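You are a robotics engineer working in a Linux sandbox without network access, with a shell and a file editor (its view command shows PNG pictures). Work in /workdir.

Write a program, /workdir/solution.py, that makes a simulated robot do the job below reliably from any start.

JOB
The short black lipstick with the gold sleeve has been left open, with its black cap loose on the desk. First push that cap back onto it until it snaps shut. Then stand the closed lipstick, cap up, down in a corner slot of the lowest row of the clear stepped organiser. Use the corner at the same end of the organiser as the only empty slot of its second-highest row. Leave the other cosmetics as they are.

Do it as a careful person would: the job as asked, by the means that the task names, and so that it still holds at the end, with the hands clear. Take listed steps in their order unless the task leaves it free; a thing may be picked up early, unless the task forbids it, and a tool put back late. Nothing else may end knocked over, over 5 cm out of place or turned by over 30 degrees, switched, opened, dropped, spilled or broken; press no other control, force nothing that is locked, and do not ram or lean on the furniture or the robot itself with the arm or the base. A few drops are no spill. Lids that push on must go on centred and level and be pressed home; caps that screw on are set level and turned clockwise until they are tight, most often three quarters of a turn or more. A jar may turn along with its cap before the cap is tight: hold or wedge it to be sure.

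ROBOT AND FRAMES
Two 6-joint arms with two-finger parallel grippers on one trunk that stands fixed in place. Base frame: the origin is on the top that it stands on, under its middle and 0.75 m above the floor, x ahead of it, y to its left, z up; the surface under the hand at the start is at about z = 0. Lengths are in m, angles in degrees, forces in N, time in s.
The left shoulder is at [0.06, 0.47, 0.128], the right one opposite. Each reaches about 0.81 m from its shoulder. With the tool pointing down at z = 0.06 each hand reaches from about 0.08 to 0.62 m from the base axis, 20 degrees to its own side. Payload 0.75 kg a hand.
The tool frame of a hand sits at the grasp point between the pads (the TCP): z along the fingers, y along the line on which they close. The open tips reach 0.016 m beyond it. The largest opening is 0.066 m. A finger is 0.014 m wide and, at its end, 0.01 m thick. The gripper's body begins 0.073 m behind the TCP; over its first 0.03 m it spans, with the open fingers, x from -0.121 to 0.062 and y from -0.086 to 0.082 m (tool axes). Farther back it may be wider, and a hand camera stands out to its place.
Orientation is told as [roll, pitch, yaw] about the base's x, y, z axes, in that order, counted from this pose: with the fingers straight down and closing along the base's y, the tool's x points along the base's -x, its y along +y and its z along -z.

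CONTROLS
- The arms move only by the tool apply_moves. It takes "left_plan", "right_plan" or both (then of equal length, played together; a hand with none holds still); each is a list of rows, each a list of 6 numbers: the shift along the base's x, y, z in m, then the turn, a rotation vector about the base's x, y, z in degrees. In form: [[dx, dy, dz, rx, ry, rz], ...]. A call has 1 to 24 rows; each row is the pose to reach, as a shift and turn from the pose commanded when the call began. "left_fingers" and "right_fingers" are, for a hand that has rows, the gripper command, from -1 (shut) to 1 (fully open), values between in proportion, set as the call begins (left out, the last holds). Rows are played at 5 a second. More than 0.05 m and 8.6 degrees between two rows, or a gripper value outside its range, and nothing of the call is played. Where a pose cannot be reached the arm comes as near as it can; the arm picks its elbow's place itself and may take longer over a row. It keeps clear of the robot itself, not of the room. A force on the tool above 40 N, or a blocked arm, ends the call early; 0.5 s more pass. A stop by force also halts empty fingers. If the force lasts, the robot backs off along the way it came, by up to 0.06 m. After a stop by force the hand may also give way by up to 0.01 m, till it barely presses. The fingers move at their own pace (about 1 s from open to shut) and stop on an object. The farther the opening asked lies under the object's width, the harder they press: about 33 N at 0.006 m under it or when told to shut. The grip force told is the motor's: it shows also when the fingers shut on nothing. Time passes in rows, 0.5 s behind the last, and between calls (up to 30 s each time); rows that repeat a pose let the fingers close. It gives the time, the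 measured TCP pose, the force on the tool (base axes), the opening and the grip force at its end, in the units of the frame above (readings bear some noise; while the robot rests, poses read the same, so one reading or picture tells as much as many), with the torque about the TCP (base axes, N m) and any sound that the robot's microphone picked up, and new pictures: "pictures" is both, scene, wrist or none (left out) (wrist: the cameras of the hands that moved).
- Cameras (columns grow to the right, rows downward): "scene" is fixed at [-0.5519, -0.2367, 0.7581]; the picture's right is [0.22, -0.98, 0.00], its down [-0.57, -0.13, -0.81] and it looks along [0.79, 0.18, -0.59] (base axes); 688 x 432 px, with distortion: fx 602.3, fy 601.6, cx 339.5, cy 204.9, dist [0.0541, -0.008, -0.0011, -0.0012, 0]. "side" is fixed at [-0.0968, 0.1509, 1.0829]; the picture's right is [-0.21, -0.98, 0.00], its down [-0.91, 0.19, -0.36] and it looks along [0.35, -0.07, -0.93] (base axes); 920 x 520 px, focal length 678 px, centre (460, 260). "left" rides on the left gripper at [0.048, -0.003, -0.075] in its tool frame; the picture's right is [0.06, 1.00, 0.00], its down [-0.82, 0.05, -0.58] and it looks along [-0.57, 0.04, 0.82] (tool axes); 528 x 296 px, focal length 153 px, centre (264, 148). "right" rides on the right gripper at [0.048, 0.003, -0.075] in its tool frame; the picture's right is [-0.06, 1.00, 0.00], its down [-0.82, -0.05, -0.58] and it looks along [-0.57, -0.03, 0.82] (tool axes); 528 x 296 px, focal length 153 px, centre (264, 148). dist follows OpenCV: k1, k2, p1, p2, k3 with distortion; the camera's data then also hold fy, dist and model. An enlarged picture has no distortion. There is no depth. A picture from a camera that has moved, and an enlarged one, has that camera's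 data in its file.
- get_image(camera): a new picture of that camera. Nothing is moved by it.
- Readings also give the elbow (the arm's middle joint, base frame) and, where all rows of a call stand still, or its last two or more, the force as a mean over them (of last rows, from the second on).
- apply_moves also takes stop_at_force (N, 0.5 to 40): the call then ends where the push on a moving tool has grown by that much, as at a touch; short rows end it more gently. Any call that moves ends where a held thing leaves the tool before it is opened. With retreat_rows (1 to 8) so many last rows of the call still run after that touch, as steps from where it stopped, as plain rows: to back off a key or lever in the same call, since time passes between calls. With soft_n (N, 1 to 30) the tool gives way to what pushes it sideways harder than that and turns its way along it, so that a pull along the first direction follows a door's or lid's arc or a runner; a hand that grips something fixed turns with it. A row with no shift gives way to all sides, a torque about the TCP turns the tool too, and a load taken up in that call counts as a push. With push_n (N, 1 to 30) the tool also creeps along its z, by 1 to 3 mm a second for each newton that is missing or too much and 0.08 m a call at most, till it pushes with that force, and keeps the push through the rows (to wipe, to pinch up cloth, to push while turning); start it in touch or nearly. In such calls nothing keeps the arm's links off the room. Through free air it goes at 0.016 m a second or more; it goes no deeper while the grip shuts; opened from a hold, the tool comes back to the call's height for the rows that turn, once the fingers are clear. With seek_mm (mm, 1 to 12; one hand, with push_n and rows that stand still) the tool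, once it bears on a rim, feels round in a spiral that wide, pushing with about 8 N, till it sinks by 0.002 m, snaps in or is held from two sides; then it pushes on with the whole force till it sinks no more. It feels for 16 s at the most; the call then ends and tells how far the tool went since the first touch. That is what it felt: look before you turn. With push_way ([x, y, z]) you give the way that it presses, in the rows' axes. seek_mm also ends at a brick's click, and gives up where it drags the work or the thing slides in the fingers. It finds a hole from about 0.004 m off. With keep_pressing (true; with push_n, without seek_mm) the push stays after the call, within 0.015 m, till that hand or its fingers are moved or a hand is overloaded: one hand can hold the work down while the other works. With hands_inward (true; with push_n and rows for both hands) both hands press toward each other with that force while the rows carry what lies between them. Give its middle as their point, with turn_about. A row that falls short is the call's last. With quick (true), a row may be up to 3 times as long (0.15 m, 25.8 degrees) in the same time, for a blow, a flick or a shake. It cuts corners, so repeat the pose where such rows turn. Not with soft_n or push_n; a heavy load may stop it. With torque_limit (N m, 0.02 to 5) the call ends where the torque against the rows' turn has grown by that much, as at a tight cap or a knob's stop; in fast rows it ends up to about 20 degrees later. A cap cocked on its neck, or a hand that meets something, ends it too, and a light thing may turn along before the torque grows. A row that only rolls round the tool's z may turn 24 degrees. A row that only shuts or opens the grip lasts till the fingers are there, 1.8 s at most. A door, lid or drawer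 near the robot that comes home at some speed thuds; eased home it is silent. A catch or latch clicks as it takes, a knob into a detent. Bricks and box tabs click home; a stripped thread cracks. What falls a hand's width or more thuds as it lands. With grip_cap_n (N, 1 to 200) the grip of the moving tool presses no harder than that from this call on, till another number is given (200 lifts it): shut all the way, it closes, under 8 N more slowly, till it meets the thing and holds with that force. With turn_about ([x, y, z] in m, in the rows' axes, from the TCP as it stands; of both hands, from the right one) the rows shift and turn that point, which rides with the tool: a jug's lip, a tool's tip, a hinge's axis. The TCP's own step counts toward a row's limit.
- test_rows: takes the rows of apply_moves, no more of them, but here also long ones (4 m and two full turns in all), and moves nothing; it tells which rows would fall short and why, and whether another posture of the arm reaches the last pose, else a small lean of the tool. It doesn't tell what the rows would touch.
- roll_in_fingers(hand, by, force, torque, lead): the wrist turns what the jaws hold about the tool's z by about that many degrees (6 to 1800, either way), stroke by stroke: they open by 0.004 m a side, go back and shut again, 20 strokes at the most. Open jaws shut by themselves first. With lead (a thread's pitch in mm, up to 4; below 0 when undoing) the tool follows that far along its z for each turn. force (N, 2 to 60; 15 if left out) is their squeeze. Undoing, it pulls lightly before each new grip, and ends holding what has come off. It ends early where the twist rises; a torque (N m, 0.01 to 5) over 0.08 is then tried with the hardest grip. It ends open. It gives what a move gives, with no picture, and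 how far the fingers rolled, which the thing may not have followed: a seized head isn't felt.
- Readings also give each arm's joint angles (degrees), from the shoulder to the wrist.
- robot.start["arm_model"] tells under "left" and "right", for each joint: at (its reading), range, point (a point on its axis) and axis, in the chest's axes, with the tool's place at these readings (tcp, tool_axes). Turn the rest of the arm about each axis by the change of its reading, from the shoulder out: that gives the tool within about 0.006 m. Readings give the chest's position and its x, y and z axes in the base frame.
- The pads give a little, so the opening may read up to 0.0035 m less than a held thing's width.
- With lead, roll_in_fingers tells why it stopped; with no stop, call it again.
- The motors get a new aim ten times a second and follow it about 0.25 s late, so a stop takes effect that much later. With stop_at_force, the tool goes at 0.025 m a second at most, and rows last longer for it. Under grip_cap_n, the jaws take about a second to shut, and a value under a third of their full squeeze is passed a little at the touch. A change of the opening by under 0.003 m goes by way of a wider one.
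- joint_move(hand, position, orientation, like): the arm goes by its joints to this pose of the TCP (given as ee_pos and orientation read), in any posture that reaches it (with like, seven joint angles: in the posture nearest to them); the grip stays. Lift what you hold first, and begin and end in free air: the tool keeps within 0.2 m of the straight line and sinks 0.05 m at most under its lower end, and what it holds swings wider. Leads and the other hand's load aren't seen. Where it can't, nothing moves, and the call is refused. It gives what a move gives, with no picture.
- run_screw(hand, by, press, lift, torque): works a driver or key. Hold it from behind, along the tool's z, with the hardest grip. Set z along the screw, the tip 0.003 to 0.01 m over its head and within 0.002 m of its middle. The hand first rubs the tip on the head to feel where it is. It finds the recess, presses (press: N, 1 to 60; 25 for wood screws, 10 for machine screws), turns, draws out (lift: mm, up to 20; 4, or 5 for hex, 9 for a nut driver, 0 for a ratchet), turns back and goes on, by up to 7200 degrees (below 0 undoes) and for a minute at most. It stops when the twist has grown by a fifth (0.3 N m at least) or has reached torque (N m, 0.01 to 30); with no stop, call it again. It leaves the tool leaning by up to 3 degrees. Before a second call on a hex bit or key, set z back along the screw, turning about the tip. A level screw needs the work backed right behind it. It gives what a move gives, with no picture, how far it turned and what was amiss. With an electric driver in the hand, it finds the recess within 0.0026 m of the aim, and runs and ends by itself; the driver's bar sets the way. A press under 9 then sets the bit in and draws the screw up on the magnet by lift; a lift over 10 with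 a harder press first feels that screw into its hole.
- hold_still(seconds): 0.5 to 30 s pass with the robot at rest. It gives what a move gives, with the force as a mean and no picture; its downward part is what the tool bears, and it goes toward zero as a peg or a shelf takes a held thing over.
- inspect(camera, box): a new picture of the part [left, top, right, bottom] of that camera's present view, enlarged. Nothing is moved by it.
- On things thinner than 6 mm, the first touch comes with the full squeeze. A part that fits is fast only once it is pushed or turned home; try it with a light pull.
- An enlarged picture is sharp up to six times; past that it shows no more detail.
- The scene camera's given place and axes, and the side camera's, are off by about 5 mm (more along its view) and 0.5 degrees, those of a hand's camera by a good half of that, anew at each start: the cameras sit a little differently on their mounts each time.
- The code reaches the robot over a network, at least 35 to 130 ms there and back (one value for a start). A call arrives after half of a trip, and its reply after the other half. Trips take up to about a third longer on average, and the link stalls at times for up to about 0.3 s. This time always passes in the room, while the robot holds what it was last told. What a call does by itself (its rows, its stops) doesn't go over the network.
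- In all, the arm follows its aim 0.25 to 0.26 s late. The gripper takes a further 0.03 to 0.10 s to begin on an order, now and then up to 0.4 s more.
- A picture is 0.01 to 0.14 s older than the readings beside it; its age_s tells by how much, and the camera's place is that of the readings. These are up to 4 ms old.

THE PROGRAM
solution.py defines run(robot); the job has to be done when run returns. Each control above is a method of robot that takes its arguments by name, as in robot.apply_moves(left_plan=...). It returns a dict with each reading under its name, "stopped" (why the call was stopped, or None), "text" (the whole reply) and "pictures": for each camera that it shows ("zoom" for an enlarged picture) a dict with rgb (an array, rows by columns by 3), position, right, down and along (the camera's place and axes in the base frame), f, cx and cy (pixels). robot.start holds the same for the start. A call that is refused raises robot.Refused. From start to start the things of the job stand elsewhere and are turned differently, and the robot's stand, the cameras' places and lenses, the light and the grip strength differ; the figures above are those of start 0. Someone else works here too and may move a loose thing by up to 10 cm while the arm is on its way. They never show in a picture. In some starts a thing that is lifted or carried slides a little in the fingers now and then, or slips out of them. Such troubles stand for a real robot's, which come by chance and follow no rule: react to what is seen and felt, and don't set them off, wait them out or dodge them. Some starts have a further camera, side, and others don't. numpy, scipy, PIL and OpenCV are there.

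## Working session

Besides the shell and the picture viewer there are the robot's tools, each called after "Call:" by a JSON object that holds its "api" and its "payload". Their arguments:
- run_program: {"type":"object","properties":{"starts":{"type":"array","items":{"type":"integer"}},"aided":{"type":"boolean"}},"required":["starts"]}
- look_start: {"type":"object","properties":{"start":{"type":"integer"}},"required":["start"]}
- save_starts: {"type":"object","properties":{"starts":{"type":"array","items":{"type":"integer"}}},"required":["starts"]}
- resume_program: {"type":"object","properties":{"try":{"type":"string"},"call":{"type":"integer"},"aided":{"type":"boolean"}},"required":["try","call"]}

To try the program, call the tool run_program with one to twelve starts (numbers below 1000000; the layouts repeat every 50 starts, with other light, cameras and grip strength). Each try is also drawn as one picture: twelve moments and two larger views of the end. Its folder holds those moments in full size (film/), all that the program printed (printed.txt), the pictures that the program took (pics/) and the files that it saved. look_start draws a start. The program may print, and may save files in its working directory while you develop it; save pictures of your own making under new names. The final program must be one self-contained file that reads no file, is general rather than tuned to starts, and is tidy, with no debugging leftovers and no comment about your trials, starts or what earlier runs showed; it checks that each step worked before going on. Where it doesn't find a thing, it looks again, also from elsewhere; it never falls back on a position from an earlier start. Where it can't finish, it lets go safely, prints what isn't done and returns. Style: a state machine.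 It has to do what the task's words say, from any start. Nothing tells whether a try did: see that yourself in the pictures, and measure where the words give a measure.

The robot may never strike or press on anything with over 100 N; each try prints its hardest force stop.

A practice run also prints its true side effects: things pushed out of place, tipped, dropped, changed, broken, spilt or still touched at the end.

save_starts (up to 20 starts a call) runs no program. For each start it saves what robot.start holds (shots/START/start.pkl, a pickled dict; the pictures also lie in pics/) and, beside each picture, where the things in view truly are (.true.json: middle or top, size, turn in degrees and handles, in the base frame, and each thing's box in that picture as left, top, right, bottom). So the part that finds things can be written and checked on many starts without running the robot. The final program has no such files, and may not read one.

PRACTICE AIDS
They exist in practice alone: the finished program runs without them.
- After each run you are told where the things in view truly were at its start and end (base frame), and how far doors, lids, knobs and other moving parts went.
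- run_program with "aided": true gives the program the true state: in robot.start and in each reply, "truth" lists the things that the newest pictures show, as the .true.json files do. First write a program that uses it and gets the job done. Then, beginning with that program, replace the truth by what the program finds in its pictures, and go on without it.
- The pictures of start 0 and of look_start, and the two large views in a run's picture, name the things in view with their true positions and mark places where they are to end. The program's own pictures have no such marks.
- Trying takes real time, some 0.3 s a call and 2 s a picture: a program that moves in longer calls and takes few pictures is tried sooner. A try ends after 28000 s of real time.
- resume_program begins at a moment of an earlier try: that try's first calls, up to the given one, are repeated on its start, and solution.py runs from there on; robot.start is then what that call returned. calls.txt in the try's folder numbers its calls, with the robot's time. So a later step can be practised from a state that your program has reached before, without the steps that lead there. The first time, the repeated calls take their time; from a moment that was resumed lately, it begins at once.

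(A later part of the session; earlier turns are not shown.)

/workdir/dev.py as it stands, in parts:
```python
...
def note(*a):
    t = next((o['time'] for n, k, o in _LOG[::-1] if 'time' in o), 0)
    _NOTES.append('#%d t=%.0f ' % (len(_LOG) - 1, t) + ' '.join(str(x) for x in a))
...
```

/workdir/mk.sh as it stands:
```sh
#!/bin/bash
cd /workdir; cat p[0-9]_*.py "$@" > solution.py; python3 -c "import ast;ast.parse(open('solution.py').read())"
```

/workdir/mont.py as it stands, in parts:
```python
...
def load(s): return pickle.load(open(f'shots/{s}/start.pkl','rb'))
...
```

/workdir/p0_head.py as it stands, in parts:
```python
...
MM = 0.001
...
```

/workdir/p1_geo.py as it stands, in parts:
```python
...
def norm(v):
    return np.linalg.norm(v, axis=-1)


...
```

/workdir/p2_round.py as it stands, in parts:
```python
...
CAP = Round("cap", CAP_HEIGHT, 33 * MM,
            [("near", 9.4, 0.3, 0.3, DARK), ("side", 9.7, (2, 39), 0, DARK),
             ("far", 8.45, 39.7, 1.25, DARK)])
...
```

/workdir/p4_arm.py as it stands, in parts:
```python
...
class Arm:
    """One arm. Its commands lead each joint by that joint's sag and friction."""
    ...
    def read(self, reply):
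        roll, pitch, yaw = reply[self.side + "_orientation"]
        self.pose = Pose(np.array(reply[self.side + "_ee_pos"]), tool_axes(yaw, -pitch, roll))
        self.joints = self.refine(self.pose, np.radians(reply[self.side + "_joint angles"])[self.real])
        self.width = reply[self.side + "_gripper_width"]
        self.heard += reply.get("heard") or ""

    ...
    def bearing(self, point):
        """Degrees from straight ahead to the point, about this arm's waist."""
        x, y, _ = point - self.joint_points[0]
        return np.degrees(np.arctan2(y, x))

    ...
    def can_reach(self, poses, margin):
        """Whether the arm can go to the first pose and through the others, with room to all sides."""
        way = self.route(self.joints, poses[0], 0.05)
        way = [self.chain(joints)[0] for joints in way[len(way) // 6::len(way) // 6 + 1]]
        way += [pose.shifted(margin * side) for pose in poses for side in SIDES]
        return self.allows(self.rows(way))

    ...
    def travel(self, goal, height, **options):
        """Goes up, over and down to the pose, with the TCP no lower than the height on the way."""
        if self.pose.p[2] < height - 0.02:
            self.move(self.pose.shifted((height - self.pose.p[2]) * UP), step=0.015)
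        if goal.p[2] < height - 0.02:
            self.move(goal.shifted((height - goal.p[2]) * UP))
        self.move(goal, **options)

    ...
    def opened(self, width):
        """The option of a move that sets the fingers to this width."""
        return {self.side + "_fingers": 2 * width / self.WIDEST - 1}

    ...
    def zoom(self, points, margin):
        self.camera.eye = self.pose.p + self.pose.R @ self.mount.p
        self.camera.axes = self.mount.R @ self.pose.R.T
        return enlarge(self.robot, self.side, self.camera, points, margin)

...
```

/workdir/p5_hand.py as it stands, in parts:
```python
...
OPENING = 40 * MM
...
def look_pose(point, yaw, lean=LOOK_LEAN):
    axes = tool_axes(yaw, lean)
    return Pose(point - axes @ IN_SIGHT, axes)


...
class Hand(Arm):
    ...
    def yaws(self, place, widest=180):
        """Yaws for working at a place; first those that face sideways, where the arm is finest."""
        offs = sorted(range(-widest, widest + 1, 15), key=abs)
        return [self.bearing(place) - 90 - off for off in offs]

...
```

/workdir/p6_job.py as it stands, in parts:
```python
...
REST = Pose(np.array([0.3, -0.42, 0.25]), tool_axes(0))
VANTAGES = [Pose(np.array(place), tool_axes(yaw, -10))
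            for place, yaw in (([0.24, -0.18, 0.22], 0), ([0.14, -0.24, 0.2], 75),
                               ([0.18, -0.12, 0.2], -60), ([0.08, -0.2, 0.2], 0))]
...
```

View /workdir/runs/029_start173/film.png

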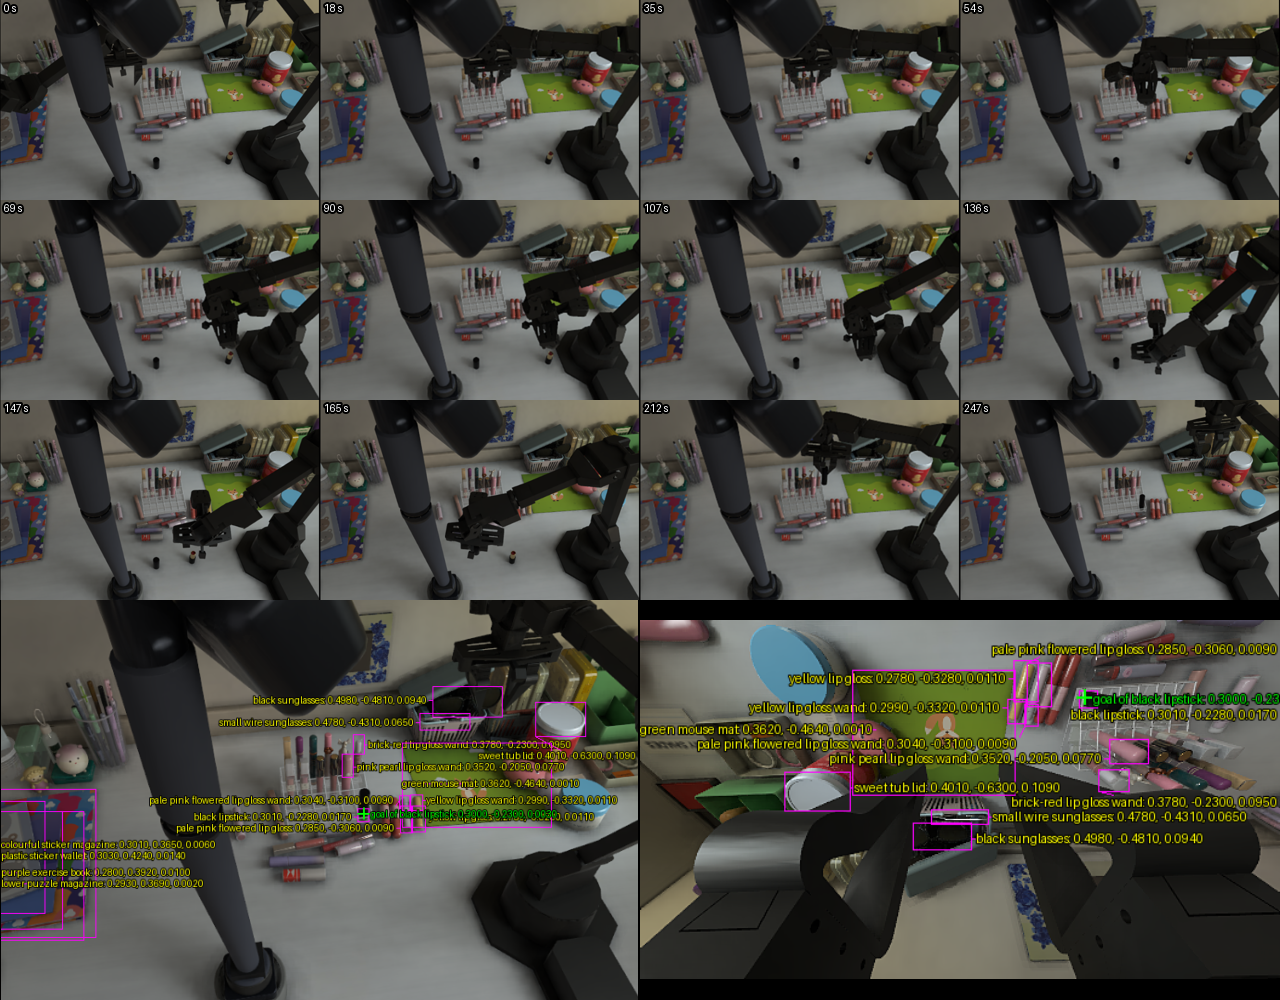

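```bash
cd /workdir && ls runs | wc -l && ls runs/029_start170 && cat runs/029_start170/calls.txt | head -30 && for d in runs/0{1[5-9],2}*_start*; do if grep -q -E "not where it was|has moved|not in the fingers" $d/notes.txt 2>/dev/null; then echo $d $(grep -h -E "not where it was|has moved|not in the fingers" $d/notes.txt | cut -c1-90 | head -2); fi; done
```

```text
108
calls.txt
film
film.png
fits0.png
fits1.png
log.pkl
moves.pkl
notes.txt
pics
printed.txt
solution.py
1 0.8 s joint_move
2 0.9 s get_image
3 10.7 s apply_moves
4 10.7 s inspect
5 11.9 s get_image
6 13.7 s inspect
7 13.9 s test_rows
8 13.9 s get_image
9 14.6 s inspect
10 14.7 s test_rows
11 18.9 s apply_moves
12 18.9 s inspect
13 19.0 s test_rows
14 22.1 s apply_moves
15 22.1 s inspect
16 24.2 s apply_moves
17 24.2 s inspect
18 26.4 s apply_moves
19 30.9 s apply_moves
20 31.6 s joint_move
21 31.7 s inspect
22 31.8 s get_image
23 33.4 s inspect
24 33.6 s test_rows
25 37.8 s apply_moves
26 37.8 s inspect
27 37.9 s inspect
28 40.5 s apply_moves
29 40.6 s inspect
30 43.3 s apply_moves
runs/018_start0 #24 t=34 SETBACK in spot : the open lipstick is not where it was | cap=1.00
runs/019_start24 #111 t=122 SETBACK in spot : the closed lipstick is not where it was | clos=0.69 #119 t=129 SETBACK in spot : the closed lipstick is not where it was | clos=0.68
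runs/025_start74 #244 t=313 SETBACK in spot : the closed lipstick is not where it was | clos=0.52 #341 t=431 SETBACK in spot : the closed lipstick is not where it was | clos=0.61
```

```bash
cd /workdir && ls runs | sed 's/_start/ /' | awk '{a[$1]=a[$1]" "$2} END {for (k in a) print k, a[k]}' | sort
```

```text
002  1
004  0
005  4
006  9
007  9
008  9
009  9
010  9
011  5 9
012  9
013  9
014  0 16
015  11 33 36 4
016  6 9
017  36 9
018  0
019  16 23 24 3 35 38
020  0
021  22 23 24 3
022  1 10 11 2 4 5 7 8
023  12 13 14 15 17 18 19 20 21 25 6 9
024  17 26 27 28 29 30 31 32 33 34 36 37
025  13 29 31 39 57 62 74 79
026  107 29 57 63 74 79
027  124 150 151 152 153 154 155 156 158 159 160 161
028  103 124 153 203
029  162 163 164 165 166 167 168 169 170 171 172 173
```

```bash
cd /workdir && cat > mvd.py <<'E'
import glob,re,pickle,numpy as np,sys
for d in sorted(glob.glob('runs/02[2-9]_start*')+glob.glob('runs/0[3-9]?_start*')):
    try: T=open(d+'/notes.txt').read()
    except: continue
    f=re.findall(r' find -> (open|cap)[a-z ]*P\[(.*?)\]',T)
    o=[np.array(p.split(),float)[:2] for k,p in f if k=='open']
    c=[np.array(p.split(),float)[:2] for k,p in f if k=='cap']
    mv=max([np.linalg.norm(a-o[0]) for a in o]+[0])
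    if mv>25 or (len(c) and min(np.linalg.norm(c[0]-x) for x in ([130,-50],[80,-50],[130,-100],[80,-100]))>20): print(d,o,c,'set_down' in T)
E
python3 mvd.py
```

```text
runs/023_start21 [array([  92.5, -165.2]), array([  92.5, -165.2])] [array([147.6, -40.2])] False
runs/024_start34 [array([ 145.3, -130. ]), array([ 145.3, -130. ])] [array([141.9, -33.5])] False
runs/025_start29 [array([ 105.7, -123.5]), array([ 128.9, -133.2])] [array([121.8, -44.5])] False
runs/025_start74 [array([  67.8, -325.5]), array([  11.4, -222.9]), array([  22. , -219.3])] [array([ 138.6, -109.5]), array([ 138.4, -109.5])] True
runs/026_start74 [array([  68.1, -325.1]), array([  11.3, -223. ]), array([  22. , -219.2])] [array([ 138.6, -109.6]), array([ 138.4, -109.5])] True
runs/027_start150 [array([148.6, -97. ]), array([  86.4, -144.8])] [array([123.9, -57. ])] False
runs/029_start173 [array([  54.9, -327.4]), array([  73.9, -214.5]), array([  73.9, -214.5])] [array([ 72.9, -99.2]), array([ 72.9, -99.2])] True
```

```bash
cd /workdir && cat > x_drop.py <<'E'

# practice only: lets the held thing fall at a chosen moment
import os as _os, re as _re, sys as _sys
_N = int((_re.findall(r'start(\d+)', _os.getcwd()) or ['0'])[-1])
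print('cwd', _os.getcwd())
_PLAN = [('take_cap', 0.3), ('bring_cap', 0.4), ('press', 0.7), ('carry', 0.3), ('take_cap', 0.6), ('carry', 0.55)]
_when, _share = _PLAN[_N % len(_PLAN)]
_play = Arm.play
_done = []
def _stack():
    f, out = _sys._getframe(), []
    while f: out.append(f.f_code.co_name); f = f.f_back
    return out
def _dplay(self, poses, **o):
    if not _done and getattr(self, 'load', None) and _when in _stack() and not o and len(poses) > 8:
        _done.append(1)
        k = int(_share * (len(poses) - 3))
        _play(self, poses[:k])
        _play(self, poses[k:k + 4], **self.opened(0.04))
        _play(self, poses[k + 4:] + [poses[-1]] * 2, **self.opened(0))
        note('FORCED DROP', _when, self.pose.p)
        _after(self)
    else: _play(self, poses, **o)
Arm.play = _dplay
def _after(hand): pass
E
cat > x_look.py <<'E'

class _Stop(Exception): pass
def _after(hand):
    r = hand.robot
    want = 'black lipstick cap' if hand.load is CAP else 'black lipstick'
    hand.load = None
    hand.travel(REST, 0.2, **hand.opened(OPENING))
    T = []
    for name in ('scene', 'side'):
        if name in r.start['pictures']:
            o = r.get_image(camera=name); T += o.get('truth', [])
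    for v in VANTAGES[:2]:
        hand.travel(v, 0.2); o = r.get_image(camera='right'); T += o.get('truth', [])
    T = [t for t in T if t['name'].startswith('black lipstick')]
    print(T)
    t = [t for t in T if t['name'] == want]
    if t:
        p = np.array(t[-1]['middle'])
        for yaw in hand.yaws(p)[:1] + [hand.bearing(p), hand.bearing(p) + 90]:
            for lean in (0, 25):
                pose = look_pose(p, yaw, lean)
                if hand.can_reach([pose], 5 * MM):
                    hand.travel(pose, 0.12); hand.zoom([p], 45 * MM)
    raise _Stop
E
./mk.sh dev.py x_drop.py x_look.py; python3 -c "
import json;t=json.load(open('/workdir/shots/0/pics/000_scene.true.json')) if 0 else None
import glob;print(glob.glob('/workdir/shots/0/*')[:5],glob.glob('/workdir/shots/0/pics/*')[:5])
f=glob.glob('/workdir/shots/*/pics/*scene*true.json')[0];print(str(json.load(open(f)))[:900])"
```

```text
['/workdir/shots/0/start.pkl', '/workdir/shots/0/pics'] ['/workdir/shots/0/pics/000_scene.png', '/workdir/shots/0/pics/000_left.json', '/workdir/shots/0/pics/000_left.png', '/workdir/shots/0/pics/000_side.true.json', '/workdir/shots/0/pics/000_scene.json']
{'time_s': 0.0, 'things': [{'name': 'black lipstick', 'centre': [0.078, -0.111, 0.014], 'size': [0.019, 0.019, 0.028], 'yaw': 53.0, 'tilt': 0, 'foot_top_z': [0.0, 0.028], 'box': [333, 329, 346, 347]}, {'name': 'front row sixth slot', 'top': [0.3, -0.18, 0.003], 'size': [0.024, 0.024], 'yaw': -89.0}, {'name': 'square dusty pink lip gloss wand', 'centre': [0.351, -0.051, 0.079], 'size': [0.015, 0.015, 0.08], 'yaw': -90.0, 'tilt': 0, 'foot_top_z': [0.039, 0.119]}, {'name': 'beige square lip gloss wand', 'centre': [0.377, -0.05, 0.103], 'size': [0.012, 0.012, 0.093], 'yaw': -90.0, 'tilt': 0, 'foot_top_z': [0.057, 0.149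]}, {'name': 'plum lip gloss wand', 'centre': [0.377, -0.072, 0.103], 'size': [0.013, 0.013, 0.092], 'yaw': -90.0, 'tilt': 0, 'foot_top_z': [0.057, 0.149]}, {'name': 'square mauve-pink lip gloss wand', 'centre': [0.351, -0.076, 0.078], 'size': [0.015, 0.015, 0.078], 'yaw': -90.
```

```bash
cd /workdir && sed -i "s/T += o.get('truth', \[\])/T += _things(o)/g; s/t\[-1\]\['middle'\]/t[-1]['centre']/" x_look.py && cat >> x_look.py <<'E'
def _things(o):
    t = o.get('truth') or []
    if isinstance(t, dict): t = t.get('things') or sum([v if isinstance(v, list) else v.get('things', []) for v in t.values() if isinstance(v, (list, dict))], [])
    return t
E
./mk.sh dev.py x_drop.py x_look.py
```

```text
(no output)
```

Call:
{"api": "run_program", "payload": {"starts": [174,175,176,177,178,179], "aided": true}}

```text
start 174: the program ran to its end; ended at 88 s after 60 calls; force stops 0; side effects: none; picture: runs/030_start174/film.png
truly, at the start (base frame, m): black lipstick middle [0.088, -0.313, 0.014], turned 71.0 degrees; front row sixth slot top [0.35, -0.23, 0.003], turned -89.0 degrees; canister lid middle [0.494, 0.568, 0.108], turned -30.0 degrees; lamp head middle [0.55, 0.57, 0.153], turned to -0.1 degrees (shut -15.0, open 50.0); white charger cord middle [0.498, 0.516, 0.039]; plastic sticker wallet middle [0.353, 0.424, 0.014], turned -72.0 degrees; red and white canister middle [0.494, 0.568, 0.056], turned -30.0 degrees; purple exercise book middle [0.33, 0.392, 0.01], turned -85.0 degrees; white charger plug middle [0.573, 0.444, 0.087], turned -131.0 degrees; colourful sticker magazine middle [0.351, 0.365, 0.006], turned -87.0 degrees; lamp button middle [0.549, 0.528, 0.041], slid to -0.0 (shut 0.0, open 0.002); lower puzzle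 magazine middle [0.343, 0.369, 0.002], turned -87.0 degrees; lamp neck middle [0.575, 0.589, 0.101], turned to -0.0 degrees (shut -25.0, open 40.0); clear jar lid middle [0.584, 0.447, 0.055], turned -90.0 degrees; yellow lamb figure middle [0.526, 0.374, 0.026], turned -55.0 degrees; clear green box lid middle [0.592, 0.384, 0.073], turned to -0.0 degrees (shut 0.0, open 115.0)
truly, at the end (base frame, m): black lipstick middle [0.088, -0.313, 0.014], turned 71.0 degrees; front row sixth slot top [0.35, -0.23, 0.003], turned -89.0 degrees; black lipstick cap middle [0.13, -0.099, 0.021], turned -92.0 degrees; red and white lipstick cap middle [0.233, -0.117, 0.01], turned 174.0 degrees; red and white lipstick middle [0.237, -0.081, 0.01], turned 174.0 degrees; canister lid middle [0.494, 0.568, 0.108], turned -30.0 degrees; lilac lip gloss middle [0.266, -0.105, 0.008], turned -6.0 degrees; lilac lip gloss wand middle [0.268, -0.083, 0.009], turned -6.0 degrees; lamp head middle [0.55, 0.57, 0.153], turned to -0.1 degrees (shut -15.0, open 50.0); coral lip gloss wand middle [0.299, -0.094, 0.007], turned 4.0 degrees; white charger cord middle [0.498, 0.516, 0.039]; coral lip gloss middle [0.301, -0.118, 0.007], turned 4.0 degrees; frosted pink lip gloss middle [0.279, -0.192, 0.009], turned -171.0 degrees; plastic sticker wallet middle [0.353, 0.424, 0.014], turned -72.0 degrees; rose lip gloss middle [0.293, -0.175, 0.007], turned -169.0 degrees; red and white canister middle [0.494, 0.568, 0.056], turned -30.0 degrees
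truly, parts that move: lamp head turns from -15 (shut) to 50 (open) degrees: -0.1 at the start, -0.1 to -0.1 on the way, -0.1 at the end; lamp button slides from 0 (shut) to 2 (open) mm: -0 at the start, -0 to -0 on the way, -0 at the end; lamp neck turns from -25 (shut) to 40 (open) degrees: -0 at the start, -0 to -0 on the way, -0 at the end; clear green box lid turns from 0 (shut) to 115 (open) degrees: -0 at the start, -0 to -0 on the way, -0 at the end; black lipstick sleeve turns from 0 (shut) to 300 (open) degrees: -0 at the start, -0 to -0 on the way, -0 at the end; black lipstick bullet slides from 0 (shut) to 14 (open) mm: -0 at the start, -0 to -0 on the way, -0 at the end
cwd /workdir/runs/030_start174
[{'name': 'black lipstick', 'centre': [0.088, -0.313, 0.014], 'size': [0.019, 0.019, 0.028], 'yaw': 71.0, 'tilt': 0, 'foot_top_z': [0.0, 0.028]}, {'name': 'black lipstick', 'centre': [0.088, -0.313, 0.014], 'size': [0.019, 0.019, 0.028], 'yaw': 71.0, 'tilt': 0, 'foot_top_z': [0.0, 0.028]}, {'name': 'black lipstick', 'centre': [0.088, -0.313, 0.014], 'size': [0.019, 0.019, 0.028], 'yaw': 71.0, 'tilt': 0, 'foot_top_z': [0.0, 0.028]}, {'name': 'black lipstick', 'centre': [0.088, -0.313, 0.014], 'size': [0.019, 0.019, 0.028], 'yaw': 71.0, 'tilt': 0, 'foot_top_z': [0.0, 0.028]}, {'name': 'black lipstick sleeve', 'centre': [0.088, -0.313, 0.039], 'handles': [[0.088, -0.313, 0.039]], 'moves': 'turns', 'axis': [0.0, 0.0, 1.0], 'pivot': [0.088, -0.313, 0.028], 'now': -0.0, 'shut_open': [0.0, 300.0]}, {'name': 'black lipstick bullet', 'centre': [0.088, -0.313, 0.038], 'moves': 'slides', 'axis': [0.0, 0.0, 1.0], 'now': -0.0, 'shut_open': [0.0, 0.014]}, {'name': 'black lipstick cap', 'centre': [0.13, -0.099, 0.021], 'size': [0.019, 0.019, 0.041], 'yaw': -92.0, 'tilt': 0,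 'foot_top_z': [0.0, 0.041]}]
Traceback (most recent call last):
  File "solution.py", line 1279, in run
    try: _run(_Rec(robot))
         ~~~~^^^^^^^^^^^^^
  File "solution.py", line 1195, in run
    Job(robot).run()
    ~~~~~~~~~~~~~~^^
  File "solution.py", line 857, in run
    state = state()
  File "solution.py", line 1238, in g
    try: r = f(self, *a, **k)
             ~^^^^^^^^^^^^^^^
  File "solution.py", line 993, in take_cap
    hand.rise(80 * MM)
    ~~~~~~~~~^^^^^^^^^
  File "solution.py", line 824, in rise
    self.move(self.pose.shifted(by * UP), step=0.008, free=False)
    ~~~~~~~~~^^^^^^^^^^^^^^^^^^^^^^^^^^^^^^^^^^^^^^^^^^^^^^^^^^^^
  File "solution.py", line 1260, in _move
    _mv(self, goal, step, free, **o)
    ~~~^^^^^^^^^^^^^^^^^^^^^^^^^^^^^
  File "solution.py", line 601, in move
    self.play([*aims, aims[-1], aims[-1], self.aim(path[-1])], **options)
    ~~~~~~~~~^^^^^^^^^^^^^^^^^^^^^^^^^^^^^^^^^^^^^^^^^^^^^^^^^^^^^^^^^^^^
  File "solution.py", line 1303, in _dplay
    _after(self)
    ~~~~~~^^^^^^
  File "solution.py", line 1330, in _after
    raise _Stop
<run_path>._Stop

start 175: the program ran to its end; ended at 98 s after 60 calls; force stops 0; side effects: none; picture: runs/030_start175/film.png
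truly, at the start (base frame, m): black lipstick middle [0.063, -0.17, 0.014], turned -28.0 degrees; front row sixth slot top [0.35, -0.18, 0.003], turned -89.0 degrees; square dusty pink lip gloss wand middle [0.401, -0.051, 0.079], turned -90.0 degrees; beige square lip gloss wand middle [0.427, -0.05, 0.103], turned -90.0 degrees; square mauve-pink lip gloss wand middle [0.401, -0.076, 0.078], turned -90.0 degrees; plum lip gloss wand middle [0.427, -0.072, 0.103], turned -90.0 degrees; black-capped rosewood lip gloss wand middle [0.401, -0.105, 0.078], turned -90.0 degrees; dark teal lip gloss wand middle [0.427, -0.097, 0.103], turned -90.0 degrees; lilac lip gloss wand middle [0.268, -0.033, 0.009], turned -6.0 degrees; square dusty pink lip gloss middle [0.401, -0.051, 0.054], turned -90.0 degrees; coral lip gloss wand middle [0.299, -0.044, 0.007], turned 4.0 degrees; beige square lip gloss middle [0.427, -0.05, 0.074], turned -90.0 degrees; red and white lipstick middle [0.237, -0.031, 0.01], turned 174.0 degrees; lilac lip gloss middle [0.266, -0.055, 0.008], turned -6.0 degrees; square mauve-pink lip gloss middle [0.401, -0.076, 0.054], turned -90.0 degrees; black-capped terracotta lip gloss wand middle [0.402, -0.131, 0.078], turned -90.0 degrees
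truly, at the end (base frame, m): black lipstick middle [0.063, -0.17, 0.014], turned -28.0 degrees; front row sixth slot top [0.35, -0.18, 0.003], turned -89.0 degrees; black lipstick cap middle [0.113, -0.083, 0.01], turned -93.0 degrees; black lipstick sleeve middle [0.063, -0.17, 0.039], turned to -0.0 degrees (shut 0.0, open 300.0); black lipstick bullet middle [0.063, -0.17, 0.038], slid to -0.0 (shut 0.0, open 0.014); red and white lipstick cap middle [0.233, -0.067, 0.01], turned 174.0 degrees; red and white lipstick middle [0.237, -0.031, 0.01], turned 174.0 degrees; lilac lip gloss middle [0.266, -0.055, 0.008], turned -6.0 degrees; lilac lip gloss wand middle [0.268, -0.033, 0.009], turned -6.0 degrees; frosted pink lip gloss middle [0.279, -0.142, 0.009], turned -171.0 degrees; rose lip gloss middle [0.293, -0.125, 0.007], turned -169.0 degrees; coral lip gloss middle [0.301, -0.068, 0.007], turned 4.0 degrees; frosted pink lip gloss wand middle [0.282, -0.159, 0.009], turned -171.0 degrees; coral lip gloss wand middle [0.299, -0.044, 0.007], turned 4.0 degrees; rose lip gloss wand middle [0.298, -0.148, 0.007], turned -169.0 degrees; grey lip gloss wand middle [0.32, -0.128, 0.008], turned 1.0 degrees
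truly, parts that move: powder compact lid turns from 0 (shut) to 100 (open) degrees: 0.1 at the start, 0.1 to 0.1 on the way, 0.1 at the end; powder compact catch slides from 0 (shut) to 2 (open) mm: -0 at the start, -0 to -0 on the way, -0 at the end; black lipstick sleeve turns from 0 (shut) to 300 (open) degrees: -0 at the start, -0 to -0 on the way, -0 at the end; black lipstick bullet slides from 0 (shut) to 14 (open) mm: -0 at the start, -0 to -0 on the way, -0 at the end
cwd /workdir/runs/030_start175
[{'name': 'black lipstick', 'centre': [0.063, -0.17, 0.014], 'size': [0.019, 0.019, 0.028], 'yaw': -28.0, 'tilt': 0, 'foot_top_z': [0.0, 0.028]}, {'name': 'black lipstick', 'centre': [0.063, -0.17, 0.014], 'size': [0.019, 0.019, 0.028], 'yaw': -28.0, 'tilt': 0, 'foot_top_z': [0.0, 0.028]}, {'name': 'black lipstick', 'centre': [0.063, -0.17, 0.014], 'size': [0.019, 0.019, 0.028], 'yaw': -28.0, 'tilt': 0, 'foot_top_z': [0.0, 0.028]}, {'name': 'black lipstick', 'centre': [0.063, -0.17, 0.014], 'size': [0.019, 0.019, 0.028], 'yaw': -28.0, 'tilt': 0, 'foot_top_z': [0.0, 0.028]}, {'name': 'black lipstick sleeve', 'centre': [0.063, -0.17, 0.039], 'handles': [[0.063, -0.17, 0.039]], 'moves': 'turns', 'axis': [0.0, 0.0, 1.0], 'pivot': [0.063, -0.17, 0.028], 'now': -0.0, 'shut_open': [0.0, 300.0]}, {'name': 'black lipstick bullet', 'centre': [0.063, -0.17, 0.038], 'moves': 'slides', 'axis': [0.0, 0.0, 1.0], 'now': -0.0, 'shut_open': [0.0, 0.014]}, {'name': 'black lipstick cap', 'centre': [0.113, -0.083, 0.01], 'size': [0.019, 0.019, 0.041], 'yaw': -93.0, 'tilt': 90, 'foot_top_z': [0.0, 0.02]}]
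Traceback (most recent call last):
  File "solution.py", line 1279, in run
    try: _run(_Rec(robot))
         ~~~~^^^^^^^^^^^^^
  File "solution.py", line 1195, in run
    Job(robot).run()
    ~~~~~~~~~~~~~~^^
  File "solution.py", line 857, in run
    state = state()
  File "solution.py", line 1238, in g
    try: r = f(self, *a, **k)
             ~^^^^^^^^^^^^^^^
  File "solution.py", line 1000, in bring_cap
    hand.travel(look_pose(self.lipstick.at(OPEN_HEIGHT / 2), self.yaw), TRAVEL_HEIGHT)
    ~~~~~~~~~~~^^^^^^^^^^^^^^^^^^^^^^^^^^^^^^^^^^^^^^^^^^^^^^^^^^^^^^^^^^^^^^^^^^^^^^^
  File "solution.py", line 615, in travel
    self.move(goal, **options)
    ~~~~~~~~~^^^^^^^^^^^^^^^^^
  File "solution.py", line 1260, in _move
    _mv(self, goal, step, free, **o)
    ~~~^^^^^^^^^^^^^^^^^^^^^^^^^^^^^
  File "solution.py", line 601, in move
    self.play([*aims, aims[-1], aims[-1], self.aim(path[-1])], **options)
    ~~~~~~~~~^^^^^^^^^^^^^^^^^^^^^^^^^^^^^^^^^^^^^^^^^^^^^^^^^^^^^^^^^^^^
  File "solution.py", line 1303, in _dplay
    _after(self)
    ~~~~~~^^^^^^
  File "solution.py", line 1330, in _after
    raise _Stop
<run_path>._Stop

start 176: the program ran to its end; ended at 127 s after 83 calls; force stops 0; side effects: none; picture: runs/030_start176/film.png
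truly, at the start (base frame, m): black lipstick middle [0.147, -0.259, 0.014], turned 163.0 degrees; front row sixth slot top [0.35, -0.18, 0.003], turned -89.0 degrees; canister lid middle [0.494, 0.618, 0.108], turned -30.0 degrees; lamp head middle [0.55, 0.62, 0.153], turned to -0.1 degrees (shut -15.0, open 50.0); plastic sticker wallet middle [0.353, 0.474, 0.014], turned -72.0 degrees; white charger plug middle [0.573, 0.494, 0.087], turned -131.0 degrees; brick-red lip gloss wand middle [0.428, -0.18, 0.095], turned -90.0 degrees; purple exercise book middle [0.33, 0.442, 0.01], turned -85.0 degrees; white charger cord middle [0.498, 0.566, 0.039]; colourful sticker magazine middle [0.351, 0.415, 0.006], turned -87.0 degrees; mint pen cap middle [0.566, 0.321, 0.13], turned -59.0 degrees; yellow lip gloss wand middle [0.349, -0.282, 0.011], turned -102.0 degrees; lower puzzle magazine middle [0.343, 0.419, 0.002], turned -87.0 degrees; yellow lip gloss middle [0.328, -0.278, 0.011], turned -102.0 degrees; small wire sunglasses middle [0.528, -0.381, 0.065], turned -90.0 degrees; yellow lamb figure middle [0.526, 0.424, 0.026], turned -55.0 degrees
truly, at the end (base frame, m): black lipstick middle [0.149, -0.255, 0.014], turned 161.0 degrees; front row sixth slot top [0.35, -0.18, 0.003], turned -89.0 degrees; black lipstick cap middle [0.149, -0.255, 0.049], turned -104.0 degrees; frosted pink lip gloss wand middle [0.282, -0.159, 0.009], turned -171.0 degrees; deep coral capsule lip gloss middle [0.315, -0.233, 0.008], turned -101.0 degrees; light coral capsule lip gloss middle [0.319, -0.215, 0.008], turned -101.0 degrees; canister lid middle [0.494, 0.618, 0.108], turned -30.0 degrees; yellow lip gloss middle [0.328, -0.278, 0.011], turned -102.0 degrees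; frosted pink lip gloss middle [0.279, -0.142, 0.009], turned -171.0 degrees; rose lip gloss wand middle [0.298, -0.148, 0.007], turned -169.0 degrees; pale pink flowered lip gloss middle [0.335, -0.256, 0.009], turned -101.0 degrees; lamp head middle [0.55, 0.62, 0.153], turned to -0.1 degrees (shut -15.0, open 50.0); grey lip gloss middle [0.32, -0.162, 0.008], turned 1.0 degrees; plastic sticker wallet middle [0.353, 0.474, 0.014], turned -72.0 degrees; rose lip gloss middle [0.293, -0.125, 0.007], turned -169.0 degrees; white charger plug middle [0.573, 0.494, 0.087], turned -131.0 degrees
truly, parts that move: lamp head turns from -15 (shut) to 50 (open) degrees: -0.1 at the start, -0.1 to -0.1 on the way, -0.1 at the end; black lipstick sleeve turns from 0 (shut) to 300 (open) degrees: -0 at the start, -0 to 0.3 on the way, -0 at the end; black lipstick bullet slides from 0 (shut) to 14 (open) mm: -0 at the start, -0 to -0 on the way, -0 at the end; powder compact catch slides from 0 (shut) to 2 (open) mm: -0 at the start, -0 to -0 on the way, -0 at the end; powder compact lid turns from 0 (shut) to 100 (open) degrees: 0.1 at the start, 0.1 to 0.1 on the way, 0.1 at the end
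cwd /workdir/runs/030_start176
[{'name': 'black lipstick', 'centre': [0.149, -0.255, 0.014], 'size': [0.019, 0.019, 0.028], 'yaw': 161.0, 'tilt': 0, 'foot_top_z': [0.0, 0.028]}, {'name': 'black lipstick', 'centre': [0.149, -0.255, 0.014], 'size': [0.019, 0.019, 0.028], 'yaw': 161.0, 'tilt': 0, 'foot_top_z': [0.0, 0.028]}, {'name': 'black lipstick', 'centre': [0.149, -0.255, 0.014], 'size': [0.019, 0.019, 0.028], 'yaw': 161.0, 'tilt': 0, 'foot_top_z': [0.0, 0.028]}, {'name': 'black lipstick cap', 'centre': [0.149, -0.255, 0.049], 'size': [0.019, 0.019, 0.041], 'yaw': -104.0, 'tilt': 0, 'foot_top_z': [0.028, 0.069]}, {'name': 'black lipstick sleeve', 'centre': [0.149, -0.255, 0.039], 'handles': [[0.149, -0.255, 0.039]], 'moves': 'turns', 'axis': [0.0, 0.0, 1.0], 'pivot': [0.149, -0.255, 0.028], 'now': -0.0, 'shut_open': [0.0, 300.0]}, {'name': 'black lipstick', 'centre': [0.149, -0.255, 0.014], 'size': [0.019, 0.019, 0.028], 'yaw': 161.0, 'tilt': 0, 'foot_top_z': [0.0, 0.028]}, {'name': 'black lipstick cap', 'centre': [0.149, -0.255, 0.049], 'size': [0.019, 0.019, 0.041], 'yaw': -104.0, 'tilt': 0, 'foot_top_z': [0.028, 0.069]}, {'name': 'black lipstick sleeve', 'centre': [0.149, -0.255, 0.039], 'handles': [[0.149, -0.255, 0.039]], 'moves': 'turns', 'axis': [0.0, 0.0, 1.0], 'pivot': [0.149, -0.255, 0.028], 'now': -0.0, 'shut_open': [0.0, 300.0]}]
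Traceback (most recent call last):
  File "solution.py", line 1279, in run
    try: _run(_Rec(robot))
         ~~~~^^^^^^^^^^^^^
  File "solution.py", line 1195, in run
    Job(robot).run()
    ~~~~~~~~~~~~~~^^
  File "solution.py", line 857, in run
    state = state()
  File "solution.py", line 1238, in g
    try: r = f(self, *a, **k)
             ~^^^^^^^^^^^^^^^
  File "solution.py", line 1073, in press
    hand.rise(45 * MM)
    ~~~~~~~~~^^^^^^^^^
  File "solution.py", line 824, in rise
    self.move(self.pose.shifted(by * UP), step=0.008, free=False)
    ~~~~~~~~~^^^^^^^^^^^^^^^^^^^^^^^^^^^^^^^^^^^^^^^^^^^^^^^^^^^^
  File "solution.py", line 1260, in _move
    _mv(self, goal, step, free, **o)
    ~~~^^^^^^^^^^^^^^^^^^^^^^^^^^^^^
  File "solution.py", line 601, in move
    self.play([*aims, aims[-1], aims[-1], self.aim(path[-1])], **options)
    ~~~~~~~~~^^^^^^^^^^^^^^^^^^^^^^^^^^^^^^^^^^^^^^^^^^^^^^^^^^^^^^^^^^^^
  File "solution.py", line 1303, in _dplay
    _after(self)
    ~~~~~~^^^^^^
  File "solution.py", line 1330, in _after
    raise _Stop
<run_path>._Stop

start 177: the program ran to its end; ended at 139 s after 88 calls; force stops 0; side effects: none; picture: runs/030_start177/film.png
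truly, at the start (base frame, m): black lipstick middle [0.096, -0.28, 0.014], turned 100.0 degrees; front row sixth slot top [0.35, -0.23, 0.003], turned -89.0 degrees; square dusty pink lip gloss wand middle [0.401, -0.101, 0.079], turned -90.0 degrees; beige square lip gloss wand middle [0.427, -0.1, 0.103], turned -90.0 degrees; square mauve-pink lip gloss wand middle [0.401, -0.126, 0.078], turned -90.0 degrees; lilac lip gloss wand middle [0.268, -0.083, 0.009], turned -6.0 degrees; plum lip gloss wand middle [0.427, -0.122, 0.103], turned -90.0 degrees; blush pink lip gloss middle [0.363, 0.0, 0.009], turned -86.0 degrees; coral lip gloss wand middle [0.299, -0.094, 0.007], turned 4.0 degrees; square dusty pink lip gloss middle [0.401, -0.101, 0.054], turned -90.0 degrees; red and white lipstick middle [0.237, -0.081, 0.01], turned 174.0 degrees; beige square lip gloss middle [0.427, -0.1, 0.074], turned -90.0 degrees; slim nude lip gloss middle [0.364, -0.074, 0.007], turned -83.0 degrees; dark teal lip gloss wand middle [0.427, -0.147, 0.103], turned -90.0 degrees; black-capped rosewood lip gloss wand middle [0.401, -0.155, 0.078], turned -90.0 degrees; blush pink lip gloss wand middle [0.382, 0.002, 0.009], turned -86.0 degrees
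truly, at the end (base frame, m): black lipstick middle [0.097, -0.277, 0.014], turned 96.0 degrees; front row sixth slot top [0.35, -0.23, 0.003], turned -89.0 degrees; black lipstick cap middle [0.097, -0.277, 0.049], turned -92.0 degrees; frosted pink lip gloss wand middle [0.282, -0.209, 0.009], turned -171.0 degrees; frosted pink lip gloss middle [0.279, -0.192, 0.009], turned -171.0 degrees; red and white lipstick cap middle [0.233, -0.117, 0.01], turned 174.0 degrees; rose lip gloss wand middle [0.298, -0.198, 0.007], turned -169.0 degrees; deep coral capsule lip gloss middle [0.315, -0.283, 0.008], turned -101.0 degrees; light coral capsule lip gloss middle [0.319, -0.265, 0.008], turned -101.0 degrees; rose lip gloss middle [0.293, -0.175, 0.007], turned -169.0 degrees; yellow lip gloss middle [0.328, -0.328, 0.011], turned -102.0 degrees; grey lip gloss middle [0.32, -0.212, 0.008], turned 1.0 degrees; pale pink flowered lip gloss middle [0.335, -0.306, 0.009], turned -101.0 degrees; plastic sticker wallet middle [0.353, 0.425, 0.014], turned -72.0 degrees; purple exercise book middle [0.33, 0.392, 0.01], turned -85.0 degrees; lilac lip gloss middle [0.266, -0.105, 0.008], turned -6.0 degrees
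truly, parts that move: black lipstick sleeve turns from 0 (shut) to 300 (open) degrees: -0 at the start, -0 to 2.7 on the way, 2.7 at the end; black lipstick bullet slides from 0 (shut) to 14 (open) mm: -0 at the start, -0 to 0.1 on the way, 0.1 at the end; powder compact catch slides from 0 (shut) to 2 (open) mm: -0 at the start, -0 to -0 on the way, -0 at the end
cwd /workdir/runs/030_start177
[{'name': 'black lipstick', 'centre': [0.097, -0.277, 0.014], 'size': [0.019, 0.019, 0.028], 'yaw': 96.0, 'tilt': 0, 'foot_top_z': [0.0, 0.028]}, {'name': 'black lipstick', 'centre': [0.097, -0.277, 0.014], 'size': [0.019, 0.019, 0.028], 'yaw': 96.0, 'tilt': 0, 'foot_top_z': [0.0, 0.028]}, {'name': 'black lipstick', 'centre': [0.097, -0.277, 0.014], 'size': [0.019, 0.019, 0.028], 'yaw': 96.0, 'tilt': 0, 'foot_top_z': [0.0, 0.028]}, {'name': 'black lipstick', 'centre': [0.097, -0.277, 0.014], 'size': [0.019, 0.019, 0.028], 'yaw': 96.0, 'tilt': 0, 'foot_top_z': [0.0, 0.028]}, {'name': 'black lipstick cap', 'centre': [0.097, -0.277, 0.049], 'size': [0.019, 0.019, 0.041], 'yaw': -92.0, 'tilt': 0, 'foot_top_z': [0.028, 0.069]}]
Traceback (most recent call last):
  File "solution.py", line 1279, in run
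    try: _run(_Rec(robot))
         ~~~~^^^^^^^^^^^^^
  File "solution.py", line 1195, in run
    Job(robot).run()
    ~~~~~~~~~~~~~~^^
  File "solution.py", line 857, in run
    state = state()
  File "solution.py", line 1238, in g
    try: r = f(self, *a, **k)
             ~^^^^^^^^^^^^^^^
  File "solution.py", line 1111, in carry
    hand.travel(pose, pose.p[2])
    ~~~~~~~~~~~^^^^^^^^^^^^^^^^^
  File "solution.py", line 612, in travel
    self.move(self.pose.shifted((height - self.pose.p[2]) * UP), step=0.015)
    ~~~~~~~~~^^^^^^^^^^^^^^^^^^^^^^^^^^^^^^^^^^^^^^^^^^^^^^^^^^^^^^^^^^^^^^^
  File "solution.py", line 1260, in _move
    _mv(self, goal, step, free, **o)
    ~~~^^^^^^^^^^^^^^^^^^^^^^^^^^^^^
  File "solution.py", line 601, in move
    self.play([*aims, aims[-1], aims[-1], self.aim(path[-1])], **options)
    ~~~~~~~~~^^^^^^^^^^^^^^^^^^^^^^^^^^^^^^^^^^^^^^^^^^^^^^^^^^^^^^^^^^^^
  File "solution.py", line 1303, in _dplay
    _after(self)
    ~~~~~~^^^^^^
  File "solution.py", line 1330, in _after
    raise _Stop
<run_path>._Stop

start 178: the program ran to its end; ended at 56 s after 31 calls; force stops 0; side effects: none; picture: runs/030_start178/film.png
truly, at the start (base frame, m): black lipstick middle [0.041, -0.171, 0.014], turned 180.0 degrees; front row sixth slot top [0.35, -0.18, 0.003], turned -89.0 degrees; canister lid middle [0.494, 0.618, 0.108], turned -30.0 degrees; lamp head middle [0.55, 0.62, 0.153], turned to -0.1 degrees (shut -15.0, open 50.0); plastic sticker wallet middle [0.353, 0.474, 0.014], turned -72.0 degrees; white charger plug middle [0.573, 0.494, 0.087], turned -131.0 degrees; purple exercise book middle [0.33, 0.442, 0.01], turned -85.0 degrees; mint pen cap middle [0.566, 0.321, 0.13], turned -59.0 degrees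; white charger cord middle [0.498, 0.566, 0.039]; colourful sticker magazine middle [0.351, 0.415, 0.006], turned -87.0 degrees; lower puzzle magazine middle [0.343, 0.419, 0.002], turned -87.0 degrees; short black pen cap middle [0.581, 0.325, 0.123], turned -58.0 degrees; green-capped pen cap middle [0.552, 0.292, 0.123], turned -59.0 degrees; yellow lamb figure middle [0.526, 0.424, 0.026], turned -55.0 degrees; clear green box lid middle [0.592, 0.434, 0.073], turned to -0.0 degrees (shut 0.0, open 115.0); red and white canister middle [0.494, 0.618, 0.056], turned -30.0 degrees
truly, at the end (base frame, m): black lipstick middle [0.041, -0.171, 0.014], turned 180.0 degrees; front row sixth slot top [0.35, -0.18, 0.003], turned -89.0 degrees; black lipstick sleeve middle [0.041, -0.171, 0.039], turned to -0.0 degrees (shut 0.0, open 300.0); black lipstick bullet middle [0.041, -0.171, 0.038], slid to -0.0 (shut 0.0, open 0.014); canister lid middle [0.494, 0.618, 0.108], turned -30.0 degrees; lamp head middle [0.55, 0.62, 0.153], turned to -0.1 degrees (shut -15.0, open 50.0); frosted pink lip gloss wand middle [0.282, -0.159, 0.009], turned -171.0 degrees; plastic sticker wallet middle [0.353, 0.474, 0.014], turned -72.0 degrees; white charger plug middle [0.573, 0.494, 0.087], turned -131.0 degrees; frosted pink lip gloss middle [0.279, -0.142, 0.009], turned -171.0 degrees; deep coral capsule lip gloss middle [0.315, -0.233, 0.008], turned -101.0 degrees; purple exercise book middle [0.33, 0.442, 0.01], turned -85.0 degrees; mint pen cap middle [0.566, 0.321, 0.13], turned -59.0 degrees; light coral capsule lip gloss middle [0.319, -0.215, 0.008], turned -101.0 degrees; white charger cord middle [0.498, 0.566, 0.039]; rose lip gloss wand middle [0.298, -0.148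, 0.007], turned -169.0 degrees
truly, parts that move: lamp head turns from -15 (shut) to 50 (open) degrees: -0.1 at the start, -0.1 to -0.1 on the way, -0.1 at the end; clear green box lid turns from 0 (shut) to 115 (open) degrees: -0 at the start, -0 to -0 on the way, -0 at the end; black lipstick sleeve turns from 0 (shut) to 300 (open) degrees: -0 at the start, -0 to -0 on the way, -0 at the end; powder compact catch slides from 0 (shut) to 2 (open) mm: -0 at the start, -0 to -0 on the way, -0 at the end; powder compact lid turns from 0 (shut) to 100 (open) degrees: 0.1 at the start, 0.1 to 0.1 on the way, 0.1 at the end; black lipstick bullet slides from 0 (shut) to 14 (open) mm: -0 at the start, -0 to -0 on the way, -0 at the end
cwd /workdir/runs/030_start178
[{'name': 'black lipstick', 'centre': [0.041, -0.171, 0.014], 'size': [0.019, 0.019, 0.028], 'yaw': 180.0, 'tilt': 0, 'foot_top_z': [0.0, 0.028]}, {'name': 'black lipstick', 'centre': [0.041, -0.171, 0.014], 'size': [0.019, 0.019, 0.028], 'yaw': 180.0, 'tilt': 0, 'foot_top_z': [0.0, 0.028]}, {'name': 'black lipstick', 'centre': [0.041, -0.171, 0.014], 'size': [0.019, 0.019, 0.028], 'yaw': 180.0, 'tilt': 0, 'foot_top_z': [0.0, 0.028]}, {'name': 'black lipstick', 'centre': [0.041, -0.171, 0.014], 'size': [0.019, 0.019, 0.028], 'yaw': 180.0, 'tilt': 0, 'foot_top_z': [0.0, 0.028]}, {'name': 'black lipstick sleeve', 'centre': [0.041, -0.171, 0.039], 'handles': [[0.041, -0.171, 0.039]], 'moves': 'turns', 'axis': [0.0, 0.0, 1.0], 'pivot': [0.041, -0.171, 0.028], 'now': -0.0, 'shut_open': [0.0, 300.0]}, {'name': 'black lipstick bullet', 'centre': [0.041, -0.171, 0.038], 'moves': 'slides', 'axis': [0.0, 0.0, 1.0], 'now': -0.0, 'shut_open': [0.0, 0.014]}]
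Traceback (most recent call last):
  File "solution.py", line 1279, in run
    try: _run(_Rec(robot))
         ~~~~^^^^^^^^^^^^^
  File "solution.py", line 1195, in run
    Job(robot).run()
    ~~~~~~~~~~~~~~^^
  File "solution.py", line 857, in run
    state = state()
  File "solution.py", line 1238, in g
    try: r = f(self, *a, **k)
             ~^^^^^^^^^^^^^^^
  File "solution.py", line 993, in take_cap
    hand.rise(80 * MM)
    ~~~~~~~~~^^^^^^^^^
  File "solution.py", line 824, in rise
    self.move(self.pose.shifted(by * UP), step=0.008, free=False)
    ~~~~~~~~~^^^^^^^^^^^^^^^^^^^^^^^^^^^^^^^^^^^^^^^^^^^^^^^^^^^^
  File "solution.py", line 1260, in _move
    _mv(self, goal, step, free, **o)
    ~~~^^^^^^^^^^^^^^^^^^^^^^^^^^^^^
  File "solution.py", line 601, in move
    self.play([*aims, aims[-1], aims[-1], self.aim(path[-1])], **options)
    ~~~~~~~~~^^^^^^^^^^^^^^^^^^^^^^^^^^^^^^^^^^^^^^^^^^^^^^^^^^^^^^^^^^^^
  File "solution.py", line 1303, in _dplay
    _after(self)
    ~~~~~~^^^^^^
  File "solution.py", line 1330, in _after
    raise _Stop
<run_path>._Stop

start 179: the program ran to its end; ended at 130 s after 85 calls; force stops 0; side effects: none; picture: runs/030_start179/film.png
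truly, at the start (base frame, m): black lipstick middle [0.114, -0.13, 0.014], turned 154.0 degrees; front row sixth slot top [0.35, -0.18, 0.003], turned -89.0 degrees; square dusty pink lip gloss wand middle [0.401, -0.051, 0.079], turned -90.0 degrees; square mauve-pink lip gloss wand middle [0.401, -0.077, 0.078], turned -90.0 degrees; beige square lip gloss wand middle [0.427, -0.05, 0.103], turned -90.0 degrees; plum lip gloss wand middle [0.427, -0.072, 0.103], turned -90.0 degrees; black-capped rosewood lip gloss wand middle [0.401, -0.105, 0.078], turned -90.0 degrees; dark teal lip gloss wand middle [0.427, -0.097, 0.103], turned -90.0 degrees; black-capped terracotta lip gloss wand middle [0.402, -0.131, 0.078], turned -90.0 degrees; pink rosette lip gloss wand middle [0.427, -0.124, 0.102], turned -90.0 degrees; lilac lip gloss wand middle [0.268, -0.033, 0.009], turned -6.0 degrees; square dusty pink lip gloss middle [0.401, -0.051, 0.054], turned -90.0 degrees; coral lip gloss wand middle [0.299, -0.044, 0.007], turned 4.0 degrees; lilac lip gloss middle [0.266, -0.055, 0.008], turned -6.0 degrees; red and white lipstick middle [0.237, -0.031, 0.01], turned 174.0 degrees; coral lip gloss middle [0.301, -0.068, 0.007], turned 4.0 degrees
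truly, at the end (base frame, m): black lipstick middle [0.12, -0.055, 0.01], turned -178.0 degrees; front row sixth slot top [0.35, -0.18, 0.003], turned -89.0 degrees; black lipstick cap middle [0.118, -0.02, 0.01], turned 3.0 degrees; red and white lipstick cap middle [0.233, -0.067, 0.01], turned 174.0 degrees; red and white lipstick middle [0.237, -0.031, 0.01], turned 174.0 degrees; lilac lip gloss middle [0.266, -0.055, 0.008], turned -6.0 degrees; lilac lip gloss wand middle [0.268, -0.033, 0.009], turned -6.0 degrees; frosted pink lip gloss middle [0.279, -0.142, 0.009], turned -171.0 degrees; coral lip gloss wand middle [0.299, -0.044, 0.007], turned 4.0 degrees; coral lip gloss middle [0.301, -0.068, 0.007], turned 4.0 degrees; rose lip gloss middle [0.293, -0.125, 0.007], turned -169.0 degrees; frosted pink lip gloss wand middle [0.282, -0.159, 0.009], turned -171.0 degrees; grey lip gloss wand middle [0.32, -0.128, 0.008], turned 1.0 degrees; rose lip gloss wand middle [0.298, -0.148, 0.007], turned -169.0 degrees; grey lip gloss middle [0.32, -0.162, 0.008], turned 1.0 degrees; purple exercise book middle [0.33, 0.442, 0.01], turned -85.0 degrees
truly, parts that move: powder compact catch slides from 0 (shut) to 2 (open) mm: -0 at the start, -0 to -0 on the way, -0 at the end; black lipstick sleeve turns from 0 (shut) to 300 (open) degrees: -0 at the start, -0 to -0 on the way, 0 at the end; black lipstick bullet slides from 0 (shut) to 14 (open) mm: -0 at the start, -0 to -0 on the way, 0 at the end; powder compact lid turns from 0 (shut) to 100 (open) degrees: 0.1 at the start, 0.1 to 0.1 on the way, 0.1 at the end
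cwd /workdir/runs/030_start179
[{'name': 'black lipstick', 'centre': [0.12, -0.055, 0.01], 'size': [0.019, 0.019, 0.028], 'yaw': -178.0, 'tilt': 90, 'foot_top_z': [-0.004, 0.024]}, {'name': 'black lipstick', 'centre': [0.12, -0.055, 0.01], 'size': [0.019, 0.019, 0.028], 'yaw': -178.0, 'tilt': 90, 'foot_top_z': [-0.004, 0.024]}, {'name': 'black lipstick', 'centre': [0.12, -0.055, 0.01], 'size': [0.019, 0.019, 0.028], 'yaw': -178.0, 'tilt': 90, 'foot_top_z': [-0.004, 0.024]}, {'name': 'black lipstick', 'centre': [0.12, -0.055, 0.01], 'size': [0.019, 0.019, 0.028], 'yaw': -178.0, 'tilt': 90, 'foot_top_z': [-0.004, 0.024]}]
Traceback (most recent call last):
  File "solution.py", line 1279, in run
    try: _run(_Rec(robot))
         ~~~~^^^^^^^^^^^^^
  File "solution.py", line 1195, in run
    Job(robot).run()
    ~~~~~~~~~~~~~~^^
  File "solution.py", line 857, in run
    state = state()
  File "solution.py", line 1238, in g
    try: r = f(self, *a, **k)
             ~^^^^^^^^^^^^^^^
  File "solution.py", line 1111, in carry
    hand.travel(pose, pose.p[2])
    ~~~~~~~~~~~^^^^^^^^^^^^^^^^^
  File "solution.py", line 612, in travel
    self.move(self.pose.shifted((height - self.pose.p[2]) * UP), step=0.015)
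    ~~~~~~~~~^^^^^^^^^^^^^^^^^^^^^^^^^^^^^^^^^^^^^^^^^^^^^^^^^^^^^^^^^^^^^^^
  File "solution.py", line 1260, in _move
    _mv(self, goal, step, free, **o)
    ~~~^^^^^^^^^^^^^^^^^^^^^^^^^^^^^
  File "solution.py", line 601, in move
    self.play([*aims, aims[-1], aims[-1], self.aim(path[-1])], **options)
    ~~~~~~~~~^^^^^^^^^^^^^^^^^^^^^^^^^^^^^^^^^^^^^^^^^^^^^^^^^^^^^^^^^^^^
  File "solution.py", line 1303, in _dplay
    _after(self)
    ~~~~~~^^^^^^
  File "solution.py", line 1330, in _after
    raise _Stop
<run_path>._Stop
```

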